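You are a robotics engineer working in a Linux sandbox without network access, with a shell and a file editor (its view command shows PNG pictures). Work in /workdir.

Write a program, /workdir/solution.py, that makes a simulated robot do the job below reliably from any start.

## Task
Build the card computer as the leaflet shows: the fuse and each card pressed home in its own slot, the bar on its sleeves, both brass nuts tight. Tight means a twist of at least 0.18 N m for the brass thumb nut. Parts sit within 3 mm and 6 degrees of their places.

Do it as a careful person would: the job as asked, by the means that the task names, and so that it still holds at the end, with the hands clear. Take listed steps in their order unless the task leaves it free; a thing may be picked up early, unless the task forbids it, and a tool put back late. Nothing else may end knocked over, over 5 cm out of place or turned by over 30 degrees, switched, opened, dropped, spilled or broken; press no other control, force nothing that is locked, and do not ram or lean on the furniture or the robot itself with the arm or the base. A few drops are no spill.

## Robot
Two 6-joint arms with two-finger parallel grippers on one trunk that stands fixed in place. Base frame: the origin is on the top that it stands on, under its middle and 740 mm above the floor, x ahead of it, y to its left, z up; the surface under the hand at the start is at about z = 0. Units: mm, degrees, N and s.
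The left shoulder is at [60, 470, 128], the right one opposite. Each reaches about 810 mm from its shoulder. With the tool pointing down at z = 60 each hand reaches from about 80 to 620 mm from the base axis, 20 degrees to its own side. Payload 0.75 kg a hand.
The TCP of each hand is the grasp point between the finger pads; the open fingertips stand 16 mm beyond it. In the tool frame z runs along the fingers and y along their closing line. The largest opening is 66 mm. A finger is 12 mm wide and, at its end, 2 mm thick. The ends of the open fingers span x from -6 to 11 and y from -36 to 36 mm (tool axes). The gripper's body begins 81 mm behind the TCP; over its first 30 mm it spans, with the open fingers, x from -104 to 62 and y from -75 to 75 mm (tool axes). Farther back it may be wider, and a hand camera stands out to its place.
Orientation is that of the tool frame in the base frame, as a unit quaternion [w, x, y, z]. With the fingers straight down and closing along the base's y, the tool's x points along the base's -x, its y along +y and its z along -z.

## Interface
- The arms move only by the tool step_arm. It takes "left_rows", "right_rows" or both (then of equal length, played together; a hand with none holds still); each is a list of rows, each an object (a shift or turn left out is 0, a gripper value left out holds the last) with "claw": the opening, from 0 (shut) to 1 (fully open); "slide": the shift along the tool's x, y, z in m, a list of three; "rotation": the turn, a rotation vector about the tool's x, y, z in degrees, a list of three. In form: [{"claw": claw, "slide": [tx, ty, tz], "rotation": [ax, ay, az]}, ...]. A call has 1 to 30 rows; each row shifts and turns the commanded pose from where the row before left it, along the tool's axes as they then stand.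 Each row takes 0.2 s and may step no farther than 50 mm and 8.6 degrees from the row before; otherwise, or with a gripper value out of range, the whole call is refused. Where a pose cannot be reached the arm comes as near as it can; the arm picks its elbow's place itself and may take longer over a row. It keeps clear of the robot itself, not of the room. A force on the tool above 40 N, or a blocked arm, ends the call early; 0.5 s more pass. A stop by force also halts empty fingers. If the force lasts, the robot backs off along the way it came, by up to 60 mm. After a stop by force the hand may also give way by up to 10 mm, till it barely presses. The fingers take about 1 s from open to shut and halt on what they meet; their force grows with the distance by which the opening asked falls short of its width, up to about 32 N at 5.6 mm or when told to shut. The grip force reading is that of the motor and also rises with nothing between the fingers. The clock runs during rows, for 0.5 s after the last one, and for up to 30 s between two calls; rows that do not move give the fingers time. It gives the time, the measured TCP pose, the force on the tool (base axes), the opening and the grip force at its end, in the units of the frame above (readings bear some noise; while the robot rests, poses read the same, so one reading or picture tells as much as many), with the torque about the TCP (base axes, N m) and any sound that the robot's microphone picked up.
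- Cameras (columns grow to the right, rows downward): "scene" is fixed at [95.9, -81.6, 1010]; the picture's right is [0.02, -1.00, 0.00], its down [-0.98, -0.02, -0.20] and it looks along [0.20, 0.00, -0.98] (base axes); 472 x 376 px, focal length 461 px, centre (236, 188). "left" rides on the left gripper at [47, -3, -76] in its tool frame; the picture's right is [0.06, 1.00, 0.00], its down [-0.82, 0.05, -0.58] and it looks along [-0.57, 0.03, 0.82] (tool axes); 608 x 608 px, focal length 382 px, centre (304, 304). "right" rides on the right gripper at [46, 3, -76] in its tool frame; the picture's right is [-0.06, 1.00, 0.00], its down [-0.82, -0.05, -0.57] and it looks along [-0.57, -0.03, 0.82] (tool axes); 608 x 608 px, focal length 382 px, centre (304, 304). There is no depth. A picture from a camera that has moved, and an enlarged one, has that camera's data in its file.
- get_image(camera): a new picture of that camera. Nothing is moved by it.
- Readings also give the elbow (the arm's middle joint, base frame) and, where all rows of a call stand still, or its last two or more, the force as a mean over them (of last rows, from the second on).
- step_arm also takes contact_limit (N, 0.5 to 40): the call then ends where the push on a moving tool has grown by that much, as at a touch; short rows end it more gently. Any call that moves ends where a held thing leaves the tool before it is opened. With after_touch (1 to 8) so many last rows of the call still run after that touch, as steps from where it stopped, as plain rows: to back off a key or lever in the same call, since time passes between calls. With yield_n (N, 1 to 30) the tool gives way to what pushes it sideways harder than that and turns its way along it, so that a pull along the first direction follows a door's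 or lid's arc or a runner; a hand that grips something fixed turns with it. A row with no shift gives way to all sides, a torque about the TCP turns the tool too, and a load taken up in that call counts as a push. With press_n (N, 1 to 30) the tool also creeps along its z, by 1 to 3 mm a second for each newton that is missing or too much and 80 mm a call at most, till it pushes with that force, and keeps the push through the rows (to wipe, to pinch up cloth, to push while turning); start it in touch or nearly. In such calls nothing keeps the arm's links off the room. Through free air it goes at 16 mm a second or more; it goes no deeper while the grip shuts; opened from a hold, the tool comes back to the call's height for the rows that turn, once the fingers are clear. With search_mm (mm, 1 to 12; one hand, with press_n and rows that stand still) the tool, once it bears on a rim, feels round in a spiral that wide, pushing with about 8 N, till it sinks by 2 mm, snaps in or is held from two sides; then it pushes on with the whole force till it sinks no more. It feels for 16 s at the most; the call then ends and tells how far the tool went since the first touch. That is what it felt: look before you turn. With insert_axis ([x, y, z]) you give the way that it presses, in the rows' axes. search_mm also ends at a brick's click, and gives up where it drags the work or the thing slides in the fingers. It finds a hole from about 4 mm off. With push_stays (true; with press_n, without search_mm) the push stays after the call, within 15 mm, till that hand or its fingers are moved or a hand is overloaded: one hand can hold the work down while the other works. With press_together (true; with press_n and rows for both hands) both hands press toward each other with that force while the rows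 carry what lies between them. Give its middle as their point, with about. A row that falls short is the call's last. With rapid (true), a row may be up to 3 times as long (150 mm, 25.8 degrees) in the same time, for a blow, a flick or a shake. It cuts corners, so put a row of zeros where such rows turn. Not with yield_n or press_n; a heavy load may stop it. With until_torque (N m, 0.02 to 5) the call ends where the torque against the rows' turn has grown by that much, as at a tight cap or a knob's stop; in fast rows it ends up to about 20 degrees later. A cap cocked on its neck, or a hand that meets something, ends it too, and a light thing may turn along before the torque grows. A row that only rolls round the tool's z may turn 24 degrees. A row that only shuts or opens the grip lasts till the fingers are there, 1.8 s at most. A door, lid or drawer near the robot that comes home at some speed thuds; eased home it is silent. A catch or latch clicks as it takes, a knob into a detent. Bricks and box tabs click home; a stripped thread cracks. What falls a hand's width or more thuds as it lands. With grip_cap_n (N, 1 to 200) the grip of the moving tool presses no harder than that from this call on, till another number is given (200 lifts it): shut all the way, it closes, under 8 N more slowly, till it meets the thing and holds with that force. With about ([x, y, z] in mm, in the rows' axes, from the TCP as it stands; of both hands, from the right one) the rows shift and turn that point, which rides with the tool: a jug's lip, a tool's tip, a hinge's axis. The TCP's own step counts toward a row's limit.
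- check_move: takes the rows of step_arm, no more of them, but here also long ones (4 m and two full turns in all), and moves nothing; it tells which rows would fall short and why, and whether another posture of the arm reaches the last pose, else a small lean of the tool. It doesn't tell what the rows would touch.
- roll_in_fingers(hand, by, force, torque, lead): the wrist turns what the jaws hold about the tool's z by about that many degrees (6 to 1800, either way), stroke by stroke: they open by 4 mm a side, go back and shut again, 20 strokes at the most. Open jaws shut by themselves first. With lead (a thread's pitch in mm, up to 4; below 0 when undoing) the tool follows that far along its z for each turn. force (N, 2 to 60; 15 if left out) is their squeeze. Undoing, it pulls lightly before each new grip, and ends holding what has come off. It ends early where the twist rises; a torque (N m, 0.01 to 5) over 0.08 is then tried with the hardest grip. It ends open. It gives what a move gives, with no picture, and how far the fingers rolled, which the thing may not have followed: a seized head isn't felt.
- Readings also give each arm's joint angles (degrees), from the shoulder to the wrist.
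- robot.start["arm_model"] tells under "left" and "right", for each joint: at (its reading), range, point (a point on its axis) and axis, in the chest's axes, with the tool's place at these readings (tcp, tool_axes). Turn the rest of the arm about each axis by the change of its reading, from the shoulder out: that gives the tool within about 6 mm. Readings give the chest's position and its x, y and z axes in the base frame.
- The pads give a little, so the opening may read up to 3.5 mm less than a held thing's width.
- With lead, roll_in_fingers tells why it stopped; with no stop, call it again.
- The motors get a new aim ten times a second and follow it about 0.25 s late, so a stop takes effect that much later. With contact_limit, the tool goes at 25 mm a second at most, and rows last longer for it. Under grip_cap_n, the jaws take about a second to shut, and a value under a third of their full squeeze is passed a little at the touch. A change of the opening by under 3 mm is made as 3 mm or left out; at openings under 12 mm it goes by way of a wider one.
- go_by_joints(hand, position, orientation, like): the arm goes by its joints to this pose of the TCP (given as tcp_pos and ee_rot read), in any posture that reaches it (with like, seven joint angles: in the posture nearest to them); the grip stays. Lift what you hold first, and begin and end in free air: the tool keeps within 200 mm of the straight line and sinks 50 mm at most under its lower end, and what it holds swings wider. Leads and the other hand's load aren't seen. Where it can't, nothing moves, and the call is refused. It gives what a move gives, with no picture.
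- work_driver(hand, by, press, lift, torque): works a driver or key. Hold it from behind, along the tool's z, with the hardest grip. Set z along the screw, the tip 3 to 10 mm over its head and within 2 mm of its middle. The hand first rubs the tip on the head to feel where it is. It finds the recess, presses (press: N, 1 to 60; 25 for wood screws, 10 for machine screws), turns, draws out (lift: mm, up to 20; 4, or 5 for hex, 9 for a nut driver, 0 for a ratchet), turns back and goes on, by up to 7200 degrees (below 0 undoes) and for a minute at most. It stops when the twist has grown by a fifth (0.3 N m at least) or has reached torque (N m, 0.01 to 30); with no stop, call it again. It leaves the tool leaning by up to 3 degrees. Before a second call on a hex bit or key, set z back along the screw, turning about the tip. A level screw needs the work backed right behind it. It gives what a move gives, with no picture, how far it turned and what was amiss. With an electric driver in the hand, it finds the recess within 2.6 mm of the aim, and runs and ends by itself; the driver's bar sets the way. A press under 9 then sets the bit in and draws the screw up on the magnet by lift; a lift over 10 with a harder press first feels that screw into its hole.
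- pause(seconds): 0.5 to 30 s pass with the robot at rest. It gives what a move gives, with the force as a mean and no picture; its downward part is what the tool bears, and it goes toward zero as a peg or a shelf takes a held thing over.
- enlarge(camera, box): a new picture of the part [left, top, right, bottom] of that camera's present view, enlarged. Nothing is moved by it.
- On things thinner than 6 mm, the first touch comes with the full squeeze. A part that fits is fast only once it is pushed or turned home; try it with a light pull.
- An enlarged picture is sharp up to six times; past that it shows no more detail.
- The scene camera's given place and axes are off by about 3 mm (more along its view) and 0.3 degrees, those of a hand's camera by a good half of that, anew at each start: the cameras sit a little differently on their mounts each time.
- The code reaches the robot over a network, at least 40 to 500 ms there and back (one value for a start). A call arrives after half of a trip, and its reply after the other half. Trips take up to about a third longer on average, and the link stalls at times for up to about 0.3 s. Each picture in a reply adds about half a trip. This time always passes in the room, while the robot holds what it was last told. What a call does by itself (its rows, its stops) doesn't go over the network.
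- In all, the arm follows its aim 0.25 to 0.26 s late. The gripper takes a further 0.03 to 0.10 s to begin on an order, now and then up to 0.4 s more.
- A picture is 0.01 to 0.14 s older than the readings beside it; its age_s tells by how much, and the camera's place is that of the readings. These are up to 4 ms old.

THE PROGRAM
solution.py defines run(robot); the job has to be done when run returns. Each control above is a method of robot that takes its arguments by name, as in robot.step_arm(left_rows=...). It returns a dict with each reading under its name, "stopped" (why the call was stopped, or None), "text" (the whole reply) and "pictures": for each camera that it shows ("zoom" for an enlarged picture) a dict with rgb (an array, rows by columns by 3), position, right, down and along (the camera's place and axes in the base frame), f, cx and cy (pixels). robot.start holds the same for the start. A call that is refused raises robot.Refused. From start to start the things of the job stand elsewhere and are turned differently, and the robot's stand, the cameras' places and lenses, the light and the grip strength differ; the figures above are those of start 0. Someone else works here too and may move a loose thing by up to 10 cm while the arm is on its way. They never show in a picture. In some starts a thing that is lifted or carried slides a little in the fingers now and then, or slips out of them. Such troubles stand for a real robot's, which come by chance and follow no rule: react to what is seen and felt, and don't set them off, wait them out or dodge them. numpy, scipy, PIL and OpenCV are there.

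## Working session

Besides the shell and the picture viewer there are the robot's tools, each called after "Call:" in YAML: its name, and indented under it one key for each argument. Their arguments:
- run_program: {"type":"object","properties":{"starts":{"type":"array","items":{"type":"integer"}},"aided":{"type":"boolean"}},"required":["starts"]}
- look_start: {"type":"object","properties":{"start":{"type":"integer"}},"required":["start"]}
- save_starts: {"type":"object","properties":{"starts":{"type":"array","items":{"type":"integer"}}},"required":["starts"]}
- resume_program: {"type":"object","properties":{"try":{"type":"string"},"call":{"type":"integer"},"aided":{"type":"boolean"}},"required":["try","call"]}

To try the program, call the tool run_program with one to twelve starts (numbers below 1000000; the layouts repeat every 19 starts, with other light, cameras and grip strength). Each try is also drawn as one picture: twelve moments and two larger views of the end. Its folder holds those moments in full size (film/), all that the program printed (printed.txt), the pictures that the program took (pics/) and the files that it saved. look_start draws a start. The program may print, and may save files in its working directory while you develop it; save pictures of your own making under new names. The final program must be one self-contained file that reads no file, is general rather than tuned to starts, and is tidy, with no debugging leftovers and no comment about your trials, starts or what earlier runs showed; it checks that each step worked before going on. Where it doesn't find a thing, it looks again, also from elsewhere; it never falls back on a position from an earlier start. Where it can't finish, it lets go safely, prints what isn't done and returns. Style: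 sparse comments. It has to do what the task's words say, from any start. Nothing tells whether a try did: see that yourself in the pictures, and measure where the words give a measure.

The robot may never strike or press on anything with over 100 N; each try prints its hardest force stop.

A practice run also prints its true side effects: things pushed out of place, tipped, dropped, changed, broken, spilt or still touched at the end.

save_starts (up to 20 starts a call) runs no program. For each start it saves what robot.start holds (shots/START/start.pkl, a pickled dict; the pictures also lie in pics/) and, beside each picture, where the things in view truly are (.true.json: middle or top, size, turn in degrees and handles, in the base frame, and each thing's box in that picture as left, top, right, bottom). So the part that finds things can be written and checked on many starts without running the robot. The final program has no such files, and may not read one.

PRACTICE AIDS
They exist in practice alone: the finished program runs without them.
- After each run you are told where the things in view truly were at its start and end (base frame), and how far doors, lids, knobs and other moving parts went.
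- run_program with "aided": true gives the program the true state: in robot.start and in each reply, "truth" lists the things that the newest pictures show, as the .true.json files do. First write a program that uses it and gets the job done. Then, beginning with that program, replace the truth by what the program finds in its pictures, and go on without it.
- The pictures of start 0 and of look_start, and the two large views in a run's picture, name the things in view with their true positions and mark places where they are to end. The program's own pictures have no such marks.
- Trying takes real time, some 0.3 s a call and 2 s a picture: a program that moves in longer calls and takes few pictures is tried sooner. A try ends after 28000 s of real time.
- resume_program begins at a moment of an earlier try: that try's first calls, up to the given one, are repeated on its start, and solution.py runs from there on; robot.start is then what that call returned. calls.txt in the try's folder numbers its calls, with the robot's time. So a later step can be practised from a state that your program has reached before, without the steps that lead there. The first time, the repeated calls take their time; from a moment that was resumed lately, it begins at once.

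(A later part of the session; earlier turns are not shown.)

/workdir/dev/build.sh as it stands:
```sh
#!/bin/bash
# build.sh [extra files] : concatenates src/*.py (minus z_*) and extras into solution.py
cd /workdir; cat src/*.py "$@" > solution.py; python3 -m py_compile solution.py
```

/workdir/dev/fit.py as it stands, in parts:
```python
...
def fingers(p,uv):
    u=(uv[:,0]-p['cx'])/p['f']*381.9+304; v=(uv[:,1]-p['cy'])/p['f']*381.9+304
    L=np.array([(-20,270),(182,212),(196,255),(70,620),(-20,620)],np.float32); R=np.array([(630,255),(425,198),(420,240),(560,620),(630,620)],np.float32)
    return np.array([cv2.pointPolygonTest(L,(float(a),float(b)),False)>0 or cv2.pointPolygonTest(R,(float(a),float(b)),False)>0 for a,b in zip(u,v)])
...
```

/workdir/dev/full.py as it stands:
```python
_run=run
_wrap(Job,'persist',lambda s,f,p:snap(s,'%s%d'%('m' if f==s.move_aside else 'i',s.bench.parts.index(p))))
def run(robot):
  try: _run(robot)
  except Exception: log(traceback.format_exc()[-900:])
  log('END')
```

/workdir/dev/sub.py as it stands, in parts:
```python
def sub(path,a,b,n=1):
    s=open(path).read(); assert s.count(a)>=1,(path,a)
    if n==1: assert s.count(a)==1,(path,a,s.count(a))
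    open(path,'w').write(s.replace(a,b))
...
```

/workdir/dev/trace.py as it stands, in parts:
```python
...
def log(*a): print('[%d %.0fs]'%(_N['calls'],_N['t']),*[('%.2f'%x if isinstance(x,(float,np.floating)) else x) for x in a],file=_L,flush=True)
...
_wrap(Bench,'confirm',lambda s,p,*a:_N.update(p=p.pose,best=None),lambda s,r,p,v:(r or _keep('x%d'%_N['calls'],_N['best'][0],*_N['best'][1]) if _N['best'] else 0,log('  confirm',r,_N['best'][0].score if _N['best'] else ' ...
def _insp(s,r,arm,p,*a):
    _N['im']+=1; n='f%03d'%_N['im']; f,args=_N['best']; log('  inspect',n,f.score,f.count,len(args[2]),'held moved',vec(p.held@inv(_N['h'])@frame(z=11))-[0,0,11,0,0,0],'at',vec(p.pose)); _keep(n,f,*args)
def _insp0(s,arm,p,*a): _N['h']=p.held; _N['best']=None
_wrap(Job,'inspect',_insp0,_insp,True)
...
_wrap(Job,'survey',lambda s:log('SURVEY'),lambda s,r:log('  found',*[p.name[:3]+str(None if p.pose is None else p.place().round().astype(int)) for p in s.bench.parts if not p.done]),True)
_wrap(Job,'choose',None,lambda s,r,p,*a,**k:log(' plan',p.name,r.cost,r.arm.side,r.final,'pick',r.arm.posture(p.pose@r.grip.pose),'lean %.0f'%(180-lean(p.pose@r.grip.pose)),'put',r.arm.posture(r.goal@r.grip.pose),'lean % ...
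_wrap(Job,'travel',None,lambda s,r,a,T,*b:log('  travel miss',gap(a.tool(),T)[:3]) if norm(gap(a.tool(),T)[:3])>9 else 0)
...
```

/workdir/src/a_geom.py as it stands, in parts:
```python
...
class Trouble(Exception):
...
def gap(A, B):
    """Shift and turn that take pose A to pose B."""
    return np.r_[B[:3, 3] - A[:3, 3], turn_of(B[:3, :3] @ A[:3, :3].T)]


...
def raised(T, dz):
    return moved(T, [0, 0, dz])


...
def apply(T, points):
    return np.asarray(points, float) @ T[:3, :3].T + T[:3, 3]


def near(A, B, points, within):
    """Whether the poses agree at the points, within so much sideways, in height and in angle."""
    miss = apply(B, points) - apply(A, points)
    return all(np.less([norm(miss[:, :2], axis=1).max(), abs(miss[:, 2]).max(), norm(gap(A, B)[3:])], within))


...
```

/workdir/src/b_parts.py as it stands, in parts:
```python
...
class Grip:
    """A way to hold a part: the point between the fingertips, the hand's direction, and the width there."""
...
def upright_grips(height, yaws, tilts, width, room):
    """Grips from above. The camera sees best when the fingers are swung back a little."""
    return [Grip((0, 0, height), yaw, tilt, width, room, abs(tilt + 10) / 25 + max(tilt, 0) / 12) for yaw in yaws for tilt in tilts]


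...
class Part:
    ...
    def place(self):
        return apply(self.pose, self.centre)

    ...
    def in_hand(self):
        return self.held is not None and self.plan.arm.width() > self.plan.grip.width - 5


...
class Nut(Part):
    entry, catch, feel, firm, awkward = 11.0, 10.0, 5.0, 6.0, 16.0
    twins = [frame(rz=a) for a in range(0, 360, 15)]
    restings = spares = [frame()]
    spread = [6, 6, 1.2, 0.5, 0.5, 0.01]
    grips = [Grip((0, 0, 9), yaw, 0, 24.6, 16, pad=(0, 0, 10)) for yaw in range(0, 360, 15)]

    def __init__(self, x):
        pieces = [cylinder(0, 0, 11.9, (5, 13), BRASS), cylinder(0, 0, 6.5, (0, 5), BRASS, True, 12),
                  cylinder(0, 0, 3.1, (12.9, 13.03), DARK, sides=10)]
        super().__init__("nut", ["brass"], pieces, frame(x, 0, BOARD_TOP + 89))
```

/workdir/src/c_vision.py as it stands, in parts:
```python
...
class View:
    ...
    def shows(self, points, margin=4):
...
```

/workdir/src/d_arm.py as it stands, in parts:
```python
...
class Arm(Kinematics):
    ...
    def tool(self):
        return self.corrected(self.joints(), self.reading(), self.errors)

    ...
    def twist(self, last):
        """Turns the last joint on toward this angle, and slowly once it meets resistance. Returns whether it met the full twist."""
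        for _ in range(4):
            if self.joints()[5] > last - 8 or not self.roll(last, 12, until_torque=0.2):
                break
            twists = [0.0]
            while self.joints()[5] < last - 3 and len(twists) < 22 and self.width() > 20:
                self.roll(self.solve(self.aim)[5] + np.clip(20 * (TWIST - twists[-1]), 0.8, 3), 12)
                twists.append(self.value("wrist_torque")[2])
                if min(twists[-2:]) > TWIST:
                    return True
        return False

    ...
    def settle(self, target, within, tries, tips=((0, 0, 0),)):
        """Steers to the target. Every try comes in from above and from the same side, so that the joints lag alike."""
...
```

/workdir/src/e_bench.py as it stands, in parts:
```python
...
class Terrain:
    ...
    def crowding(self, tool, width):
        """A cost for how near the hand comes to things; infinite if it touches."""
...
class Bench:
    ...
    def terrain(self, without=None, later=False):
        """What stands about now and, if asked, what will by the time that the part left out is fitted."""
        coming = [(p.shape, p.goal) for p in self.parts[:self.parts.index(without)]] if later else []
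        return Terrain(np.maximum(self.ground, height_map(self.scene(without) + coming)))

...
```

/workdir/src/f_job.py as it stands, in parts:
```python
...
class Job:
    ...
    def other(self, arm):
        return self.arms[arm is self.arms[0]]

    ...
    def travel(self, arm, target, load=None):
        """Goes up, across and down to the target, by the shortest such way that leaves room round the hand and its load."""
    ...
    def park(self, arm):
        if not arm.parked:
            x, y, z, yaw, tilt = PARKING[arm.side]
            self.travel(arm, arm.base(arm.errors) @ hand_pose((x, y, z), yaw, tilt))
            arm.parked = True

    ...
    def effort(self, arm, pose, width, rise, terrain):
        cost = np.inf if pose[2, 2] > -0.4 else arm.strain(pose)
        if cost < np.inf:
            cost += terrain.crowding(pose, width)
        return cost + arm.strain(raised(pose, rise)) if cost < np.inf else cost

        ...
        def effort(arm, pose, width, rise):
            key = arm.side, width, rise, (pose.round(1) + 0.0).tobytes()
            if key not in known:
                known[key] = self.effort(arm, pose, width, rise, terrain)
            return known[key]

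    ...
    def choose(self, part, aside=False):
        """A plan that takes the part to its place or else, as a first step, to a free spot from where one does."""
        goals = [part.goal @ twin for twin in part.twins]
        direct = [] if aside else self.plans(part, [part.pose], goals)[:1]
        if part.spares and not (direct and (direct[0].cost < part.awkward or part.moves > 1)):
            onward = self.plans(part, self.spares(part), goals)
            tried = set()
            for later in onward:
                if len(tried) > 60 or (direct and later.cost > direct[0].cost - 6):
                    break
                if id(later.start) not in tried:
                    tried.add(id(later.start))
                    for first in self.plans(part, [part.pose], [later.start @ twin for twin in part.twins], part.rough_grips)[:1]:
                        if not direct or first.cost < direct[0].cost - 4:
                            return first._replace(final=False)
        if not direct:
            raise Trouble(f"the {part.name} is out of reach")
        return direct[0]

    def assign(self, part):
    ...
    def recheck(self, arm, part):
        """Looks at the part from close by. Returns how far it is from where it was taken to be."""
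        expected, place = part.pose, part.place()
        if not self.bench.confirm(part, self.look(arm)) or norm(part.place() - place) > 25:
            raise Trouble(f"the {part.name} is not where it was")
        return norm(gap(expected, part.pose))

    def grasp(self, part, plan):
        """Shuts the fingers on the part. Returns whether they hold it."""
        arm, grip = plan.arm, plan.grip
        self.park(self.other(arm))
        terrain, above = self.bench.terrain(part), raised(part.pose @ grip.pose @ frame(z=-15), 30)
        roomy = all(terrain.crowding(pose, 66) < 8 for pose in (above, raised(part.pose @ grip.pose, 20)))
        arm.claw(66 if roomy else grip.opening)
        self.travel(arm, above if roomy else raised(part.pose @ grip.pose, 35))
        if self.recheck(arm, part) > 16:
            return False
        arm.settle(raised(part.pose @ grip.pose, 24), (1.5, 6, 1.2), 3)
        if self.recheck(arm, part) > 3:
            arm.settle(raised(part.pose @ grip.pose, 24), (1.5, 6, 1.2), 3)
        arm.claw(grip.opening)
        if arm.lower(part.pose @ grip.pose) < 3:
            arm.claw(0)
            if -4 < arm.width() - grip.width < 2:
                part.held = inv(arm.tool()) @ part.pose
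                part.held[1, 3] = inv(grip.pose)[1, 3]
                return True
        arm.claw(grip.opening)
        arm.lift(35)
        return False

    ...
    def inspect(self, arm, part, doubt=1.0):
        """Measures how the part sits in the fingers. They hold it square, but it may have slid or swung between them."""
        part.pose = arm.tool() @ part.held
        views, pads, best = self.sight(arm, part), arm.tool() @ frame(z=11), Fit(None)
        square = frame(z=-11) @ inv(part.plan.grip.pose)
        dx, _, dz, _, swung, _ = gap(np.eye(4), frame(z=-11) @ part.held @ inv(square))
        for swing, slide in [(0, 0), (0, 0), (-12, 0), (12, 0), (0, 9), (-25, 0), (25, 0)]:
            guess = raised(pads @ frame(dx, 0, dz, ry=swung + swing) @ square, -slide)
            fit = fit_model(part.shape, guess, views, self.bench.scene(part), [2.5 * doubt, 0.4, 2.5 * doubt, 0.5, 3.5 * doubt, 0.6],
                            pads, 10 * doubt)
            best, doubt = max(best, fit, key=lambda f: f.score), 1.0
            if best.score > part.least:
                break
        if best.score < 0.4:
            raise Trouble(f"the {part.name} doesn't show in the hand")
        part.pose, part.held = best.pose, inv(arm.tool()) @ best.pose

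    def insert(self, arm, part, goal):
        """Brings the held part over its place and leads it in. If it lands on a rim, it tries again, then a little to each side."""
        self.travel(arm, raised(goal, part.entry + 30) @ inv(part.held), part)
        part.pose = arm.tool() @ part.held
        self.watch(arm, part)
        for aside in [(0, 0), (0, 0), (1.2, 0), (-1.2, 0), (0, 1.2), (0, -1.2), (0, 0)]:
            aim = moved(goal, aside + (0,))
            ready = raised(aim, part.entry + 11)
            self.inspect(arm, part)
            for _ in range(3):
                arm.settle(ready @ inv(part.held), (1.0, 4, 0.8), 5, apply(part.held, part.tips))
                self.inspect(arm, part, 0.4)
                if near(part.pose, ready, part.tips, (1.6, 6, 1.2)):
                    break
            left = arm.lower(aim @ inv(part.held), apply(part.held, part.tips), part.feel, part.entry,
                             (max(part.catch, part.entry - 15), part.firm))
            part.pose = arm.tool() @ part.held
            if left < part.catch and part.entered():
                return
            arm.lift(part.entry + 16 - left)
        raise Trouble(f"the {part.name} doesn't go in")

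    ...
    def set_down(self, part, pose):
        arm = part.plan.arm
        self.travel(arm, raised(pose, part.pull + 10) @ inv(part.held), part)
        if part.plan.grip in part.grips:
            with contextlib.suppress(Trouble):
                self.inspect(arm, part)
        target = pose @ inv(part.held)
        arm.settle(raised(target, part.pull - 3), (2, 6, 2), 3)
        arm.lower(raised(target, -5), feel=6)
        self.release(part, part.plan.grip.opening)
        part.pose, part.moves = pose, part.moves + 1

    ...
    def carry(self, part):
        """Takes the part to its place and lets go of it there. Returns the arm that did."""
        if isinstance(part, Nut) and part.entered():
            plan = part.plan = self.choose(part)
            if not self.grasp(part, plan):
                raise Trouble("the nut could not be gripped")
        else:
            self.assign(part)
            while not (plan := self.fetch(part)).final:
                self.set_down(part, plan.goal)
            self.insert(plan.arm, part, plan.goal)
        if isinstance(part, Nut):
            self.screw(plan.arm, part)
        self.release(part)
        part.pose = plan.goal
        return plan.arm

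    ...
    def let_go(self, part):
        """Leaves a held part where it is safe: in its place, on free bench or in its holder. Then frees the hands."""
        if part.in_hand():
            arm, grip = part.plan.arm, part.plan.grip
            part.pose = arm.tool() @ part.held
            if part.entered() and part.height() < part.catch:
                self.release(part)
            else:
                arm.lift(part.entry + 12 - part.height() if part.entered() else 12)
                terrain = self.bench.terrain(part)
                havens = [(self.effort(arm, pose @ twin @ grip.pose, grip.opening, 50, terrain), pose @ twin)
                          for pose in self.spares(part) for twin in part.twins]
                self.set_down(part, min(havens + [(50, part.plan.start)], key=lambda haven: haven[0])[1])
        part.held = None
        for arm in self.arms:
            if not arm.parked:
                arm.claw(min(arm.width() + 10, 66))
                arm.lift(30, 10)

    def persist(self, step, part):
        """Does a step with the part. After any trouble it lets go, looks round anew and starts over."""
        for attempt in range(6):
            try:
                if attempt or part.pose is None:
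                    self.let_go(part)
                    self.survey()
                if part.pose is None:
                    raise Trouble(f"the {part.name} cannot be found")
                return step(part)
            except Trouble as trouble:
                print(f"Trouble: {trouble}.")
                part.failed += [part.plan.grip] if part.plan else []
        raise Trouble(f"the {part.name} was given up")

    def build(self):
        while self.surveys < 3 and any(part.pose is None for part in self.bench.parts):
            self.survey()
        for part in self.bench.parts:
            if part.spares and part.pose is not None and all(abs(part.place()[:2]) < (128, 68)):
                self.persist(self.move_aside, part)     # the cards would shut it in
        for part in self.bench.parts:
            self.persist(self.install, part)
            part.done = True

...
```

```bash
cd /workdir/dev; cat sub.py; cat > /tmp/ed1.py <<'EOF'
from sub import *
sub(P,'''    grips = [Grip((0, 0, 9), yaw, 0, 24.6, 16, pad=(0, 0, 10)) for yaw in range(0, 360, 15)]
''','''    grips = [Grip((0, 0, 9), yaw, 0, 24.6, 16, pad=(0, 0, 10)) for yaw in range(0, 360, 15)]
    rough_grips = upright_grips(9, range(0, 360, 15), (-45, -30, -15, 20, 45), 24.6, 16)
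''')
sub(J,'''        if not direct:
            raise Trouble(f"the {part.name} is out of reach")
        return direct[0]
''','''        return direct[0] if direct else None
''')
sub(J,'''    def grasp(self, part, plan):
        """Shuts the fingers on the part. Returns whether they hold it."""
        arm, grip = plan.arm, plan.grip
''','''    def grasp(self, part, picky=False):
        """Shuts the fingers on the part. Returns whether they hold it. If picky, it gives up a grip that proves cramped."""
        if part.plan is None:
            raise Trouble(f"the {part.name} is out of reach")
        arm, grip = part.plan.arm, part.plan.grip
''')
sub(J,'''        if self.recheck(arm, part) > 16:
            return False
''','''        if self.recheck(arm, part) > 16 or (picky and terrain.crowding(part.pose @ grip.pose, grip.opening) == np.inf):
            return False
''')
sub(J,'''        for _ in range(4):
            part.plan = plan = self.choose(part, aside)
            if self.grasp(part, plan):
                part.plan = plan._replace(start=part.pose)
''','''        part.plan = None
        for attempt in range(5):
            part.plan = plan = self.choose(part, aside) or part.plan
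            if self.grasp(part, picky=not attempt):
                part.plan = plan._replace(start=part.pose)
''')
sub(J,'''            if not self.grasp(part, plan):
                raise Trouble("the nut could not be gripped")''','''            if not self.grasp(part):
                raise Trouble("the nut could not be gripped")''')
sub(J,'''        """Measures how the part sits in the fingers. They hold it square, but it may have slid or swung between them."""
        part.pose = arm.tool() @ part.held
''','''        """Measures how the part sits in the fingers, if it shows. They hold it square, but it may have slid or swung."""
        if not part.in_hand():
            raise Trouble(f"the {part.name} slipped out")
        part.pose = arm.tool() @ part.held
''')
sub(J,'''        if best.score < 0.4:
            raise Trouble(f"the {part.name} doesn't show in the hand")
        part.pose, part.held = best.pose, inv(arm.tool()) @ best.pose
''','''        if best.score > 0.4:
            part.pose, part.held = best.pose, inv(arm.tool()) @ best.pose
        return best.score > 0.4
''')
sub(J,'''            self.inspect(arm, part)
            for _ in range(3):
                arm.settle(ready @ inv(part.held), (1.0, 4, 0.8), 5, apply(part.held, part.tips))
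                self.inspect(arm, part, 0.4)
                if near(part.pose, ready, part.tips, (1.6, 6, 1.2)):
                    break
''','''            seen = self.inspect(arm, part)
            for _ in range(3):
                arm.settle(ready @ inv(part.held), (1.0, 4, 0.8), 5, apply(part.held, part.tips))
                seen |= self.inspect(arm, part, 0.4 if seen else 1.0)
                if near(part.pose, ready, part.tips, (1.6, 6, 1.2)):
                    break
            if not seen:
                raise Trouble(f"the {part.name} doesn't show in the hand")
''')
sub(J,'''        self.travel(arm, raised(pose, part.pull + 10) @ inv(part.held), part)
        if part.plan.grip in part.grips:
            with contextlib.suppress(Trouble):
                self.inspect(arm, part)
''','''        self.park(self.other(arm))
        self.travel(arm, raised(pose, part.pull + 10) @ inv(part.held), part)
        if part.plan.grip in part.grips:
            self.inspect(arm, part)
''')
sub(J,'''                havens = [(self.effort(arm, pose @ twin @ grip.pose, grip.opening, 50, terrain), pose @ twin)
''','''                havens = [(self.effort(arm, pose @ twin @ grip.pose, grip.opening, 50, terrain) + norm(gap(pose, part.pose)[:2]) / 40, pose @ twin)
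''')
sub(J,'''            if part.spares and part.pose is not None and all(abs(part.place()[:2]) < (128, 68)):
                self.persist(self.move_aside, part)     # the cards would shut it in
''','''            if part.spares and part.pose is not None and all(abs(part.place()[:2]) < (145, 88)):
                with contextlib.suppress(Trouble):
                    self.persist(self.move_aside, part, 3)      # the cards would shut it in
''')
sub(J,'''    def persist(self, step, part):''','''    def persist(self, step, part, attempts=6):''')
sub(J,'''        for attempt in range(6):
            try:
                if attempt or part.pose is None:''','''        for attempt in range(attempts):
            try:
                if attempt or part.pose is None:''')
sub(J,'''        raise Trouble(f"the {part.name} was given up")
''','''        self.let_go(part)
        raise Trouble(f"the {part.name} was given up")
''')
sub(T,"lambda s,r,p,*a,**k:log(' plan',p.name,r.cost,","lambda s,r,p,*a,**k:log(' plan',p.name,None) if r is None else log(' plan',p.name,r.cost,")
sub(T,"""def _insp(s,r,arm,p,*a):
""","""def _insp(s,r,arm,p,*a):
    if not _N['best']: return log('  inspect nothing')
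""")
sub('/workdir/dev/full.py',"lambda s,f,p:snap","lambda s,f,p,*a:snap")
EOF
PYTHONPATH=. python3 /tmp/ed1.py; cd /workdir; dev/build.sh dev/trace.py dev/full.py; cat dev/lib.py; cat dev/t25.py
```

```text
def sub(path,a,b,n=1):
    s=open(path).read(); assert s.count(a)>=1,(path,a)
    if n==1: assert s.count(a)==1,(path,a,s.count(a))
    open(path,'w').write(s.replace(a,b))
def cut(path,a,b,new):
    """replaces from marker a up to marker b (None = end)"""
    s=open(path).read(); i=s.index(a); j=len(s) if b is None else s.index(b,i)
    open(path,'w').write(s[:i]+new+s[j:])
G,P,V,A,B,J,T=['/workdir/'+p for p in('src/a_geom.py','src/b_parts.py','src/c_vision.py','src/d_arm.py','src/e_bench.py','src/f_job.py','dev/trace.py')]
import glob,pickle,sys,time
for f in sorted(glob.glob('/workdir/src/*.py')): exec(compile(open(f).read(),f,'exec'))
from mos import mosaic
np.set_printoptions(precision=2,suppress=True,linewidth=170)
def cam_of(p):
    T=np.eye(4); T[:3,:3]=Rotation.from_matrix(np.array([p['right'],p['down'],p['along']]).T).as_matrix(); T[:3,3]=p['position']; return T
def tool_of(r,s):
    T=np.eye(4); q=r[s+'_ee_rot']; T[:3,:3]=Rotation.from_quat([q[1],q[2],q[3],q[0]]).as_matrix(); T[:3,3]=r[s+'_tcp_pos']; return T
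def vec(T): return gap(np.eye(4),T)
def logview(p,W=np.eye(4)):
    C=cam_of(p); s=p['cam']
    return View(p,W@C,[(finger_blind(p['r'][s+'_gripper_width']),inv(C)@tool_of(p['r'],s))])
def overlay(view,items,scene=(),gamma=.8,blind=False):
    im=np.ascontiguousarray((255*(view.rgb[:,:,::-1]/255)**gamma).astype(np.uint8))
    if blind:
        g=np.mgrid[0:608:6,0:608:6].reshape(2,-1).T.astype(float); ok=view.shows(view.pose[:3,3]+view.rays(g)*300,-1)
        for u,v in g[~ok].astype(int): im[v,u]=(0,0,255)
    for k,(sh,T) in enumerate(items):
        e,_,P,ac,st=expected_edges(view,sh,T,[i for j,i in enumerate(items) if j!=k]+list(scene))
        if not len(e): continue
        fo,s=edge_candidates(view,P,ac,st,1.2); px,d=view.project(P); good=((abs(fo)<np.maximum(.45*view.f/d,1.3)[:,None])&(s>.15)).any(1)
        for q,a,g in zip(px,ac,good):
            t=a[::-1]*[1,-1]*1.2; cv2.line(im,tuple(np.round((q-t)*16).astype(int)),tuple(np.round((q+t)*16).astype(int)),(0,255,255) if g else (255,0,255),1,cv2.LINE_AA,4)
    return im
class Fake:
    def __init__(s,start): s.start=start
def offline(start,board):
    d=pickle.load(open(f'/workdir/shots/{start}/start.pkl','rb')); link=Link(Fake(d)); arms={s:Arm(link,s) for s in('left','right')}
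    for s,a in arms.items(): a.world=frame(-board[0],-board[1],0); a.find_fingers(d['pictures'][s])
    return link,arms
def load7(i,run='012'):
    out=pickle.load(open(f'/workdir/runs/{run}_start{i}/out.pkl','rb'))
    for s,p,st,aim in out[1:]: p['rgb']=cv2.imdecode(p['rgb'],1)
    return out[0],out[1:]
def views12(i,R={}):
    if not R: R.update(pickle.load(open('/workdir/dev/views12.pkl','rb')))
    return [View(dict(rgb=rgb,f=f,cx=c[0]+.5,cy=c[1]+.5),T,[(finger_blind(66),B)]) for rgb,f,c,T,B,r in R[i]]
import types
_M=types.ModuleType('<run_path>'); _M.__dict__.update(globals()); sys.modules['<run_path>']=_M
def loadfit(path):
    V,shape,guess,scene,spread,pivot,reach,pose=pickle.load(open('/workdir/runs/'+path+'.pkl','rb'))
    return [View(dict(rgb=cv2.imdecode(r,1),f=f,cx=c[0]+.5,cy=c[1]+.5),T,B) for r,f,c,T,B in V],shape,guess,scene,spread,pivot,reach,pose
def scatter(pairs,path,cols=3,size=330,groups=None):
    ims=[]
    for title,x,y in pairs:
        im=np.full((size,size,3),255,np.uint8); lo=np.minimum([x.min(),y.min()],0); hi=np.maximum([x.max(),y.max()],0)
        px=lambda a,b:(int(15+(a-lo[0])/(hi[0]-lo[0])*(size-30)),int(size-15-(b-lo[1])/(hi[1]-lo[1])*(size-30)))
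        cv2.line(im,px(lo[0],0),px(hi[0],0),(150,)*3); cv2.line(im,px(0,lo[1]),px(0,hi[1]),(150,)*3)
        for i,(a,b) in enumerate(zip(x,y)):
            g=0 if groups is None else int(groups[i]); cv2.circle(im,px(a,b),1,((g*83)%220,(g*151)%200,(g*47+60)%230),-1)
        cv2.putText(im,'%s x%.1f..%.1f y%.1f..%.1f'%(title,lo[0],hi[0],lo[1],hi[1]),(2,12),0,.42,(0,0,0)); ims.append(im)
    while len(ims)%cols: ims.append(ims[0]*0+255)
    cv2.imwrite(path,np.vstack([np.hstack(ims[i:i+cols]) for i in range(0,len(ims),cols)]))
class _U(pickle.Unpickler):
    def find_class(s,m,n): return globals()[n] if n in globals() and m!='builtins' and not m.startswith(('numpy','scipy')) else super().find_class(m,n)
def loadjob(path):
    job,n=_U(open('/workdir/runs/'+path,'rb')).load(); old=job.bench.parts; job.bench.parts=Bench().parts
    for p,o in zip(job.bench.parts,old): p.pose,p.done,p.held,p.plan,p.moves=o.pose,o.done,o.held,getattr(o,'plan',None),o.moves
    return job
def loadfit(path):
    V,shape,guess,scene,spread,pivot,reach,pose=_U(open('/workdir/runs/'+path+'.pkl','rb')).load()
    return [View(dict(rgb=cv2.imdecode(r,1),f=f,cx=c[0]+.5,cy=c[1]+.5),T,B) for r,f,c,T,B in V],shape,guess,scene,spread,pivot,reach,pose
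def mapim(job,title=''):
    h=np.maximum(job.bench.ground,height_map(job.bench.scene())); im=cv2.applyColorMap((255*np.sqrt(np.minimum(h,280)/280)).astype(np.uint8),cv2.COLORMAP_JET)
    for a in job.arms:
        i,j=cells_of(a.tool()[:3,3]); cv2.circle(im,(int(j),int(i)),4,(255,255,255),1)
    im=np.ascontiguousarray(im[80:450,70:590][::-1,::-1]); cv2.putText(im,title,(4,16),0,.6,(255,255,255),2); return im
def loadviews(path):
    return [View(dict(rgb=cv2.imdecode(r,1),f=f,cx=c[0]+.5,cy=c[1]+.5),T,B) for r,f,c,T,B in _U(open('/workdir/runs/'+path,'rb')).load()]
from lib import *
job=loadjob('039_start49/job_i1.pkl'); b=job.bench; p=b.parts[1]
for n in (2,3):
    V=loadviews(f'039_start49/views{n}.pkl'); t=time.time()
    E=[Evidence(v,b.scene(p),p.tints) for v in V]; t1=time.time()-t
    P=np.mgrid[-300:250:6,-330:480:6,4:110:6].reshape(3,-1).T.astype(float); P=P[b.ground[tuple(cells_of(P).T)]<40]
    H=cv2.erode(height_map(b.scene(p)),disc(2)); G=fallen_guesses(p,E,P,-norm(P[:,:2]-[48,0],axis=1)/150,lambda q:H[tuple(np.moveaxis(cells_of(q),-1,0))]-q[...,2]); print(t1,time.time()-t,[(round(s,2),apply(T,p.centre).round(),round(lean(T))) for s,T in G[:4]])
T=G[0][1]; c=apply(T,p.centre); ims=[]
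for v in V:
    if v.shows(c[None]).any():
        f=fit_model(p.shape,T,[v],b.scene(p),[3,3,3,4,4,4],T@frame(*p.centre),6); print(round(f.score,2),f.count,gap(T,f.pose).round(),end=';')
        px,d=v.project(apply(T,p.focus)); ims.append(cv2.resize(cv2.getRectSubPix(overlay(v,[(p.shape,T)],b.scene(p)),(150,150),tuple(map(float,px))),(300,300)))
cv2.imwrite('/tmp/m.jpg',np.vstack([np.hstack(ims[:4]),np.hstack(ims[4:8])]))
print()
for k,(pt,nn) in enumerate([q.speckle(200) for q in p.shape.pieces[:2]]): print([round(float(e.votes(apply(T,pt),k,nn@T[:3,:3].T).mean()),2) for e in E])
ims=[]
for e in E:
    v=e.view
    if v.shows(c[None]).any():
        px=tuple(map(float,v.project(apply(T,p.focus))[0])); cr=lambda im:cv2.resize(cv2.getRectSubPix(im,(150,150),px),(200,200))
        ims.append(np.vstack([cr(overlay(v,[(p.shape,T)],b.scene(p)))]+[cr(cv2.cvtColor(np.uint8(127+127*g),cv2.COLOR_GRAY2BGR)) for g in e.gains]))
cv2.imwrite('/tmp/m.jpg',np.hstack(ims[:6]))
```

```bash
cd /workdir/dev; cat > /tmp/ed2.py <<'EOF'
from sub import *
sub(J,"all(abs(part.place()[:2]) < (145, 88))","all(abs(part.place()) < (145, 88, 30))")
EOF
PYTHONPATH=. python3 /tmp/ed2.py; cd /workdir; dev/build.sh dev/trace.py dev/full.py
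```

```text
(no output)
```

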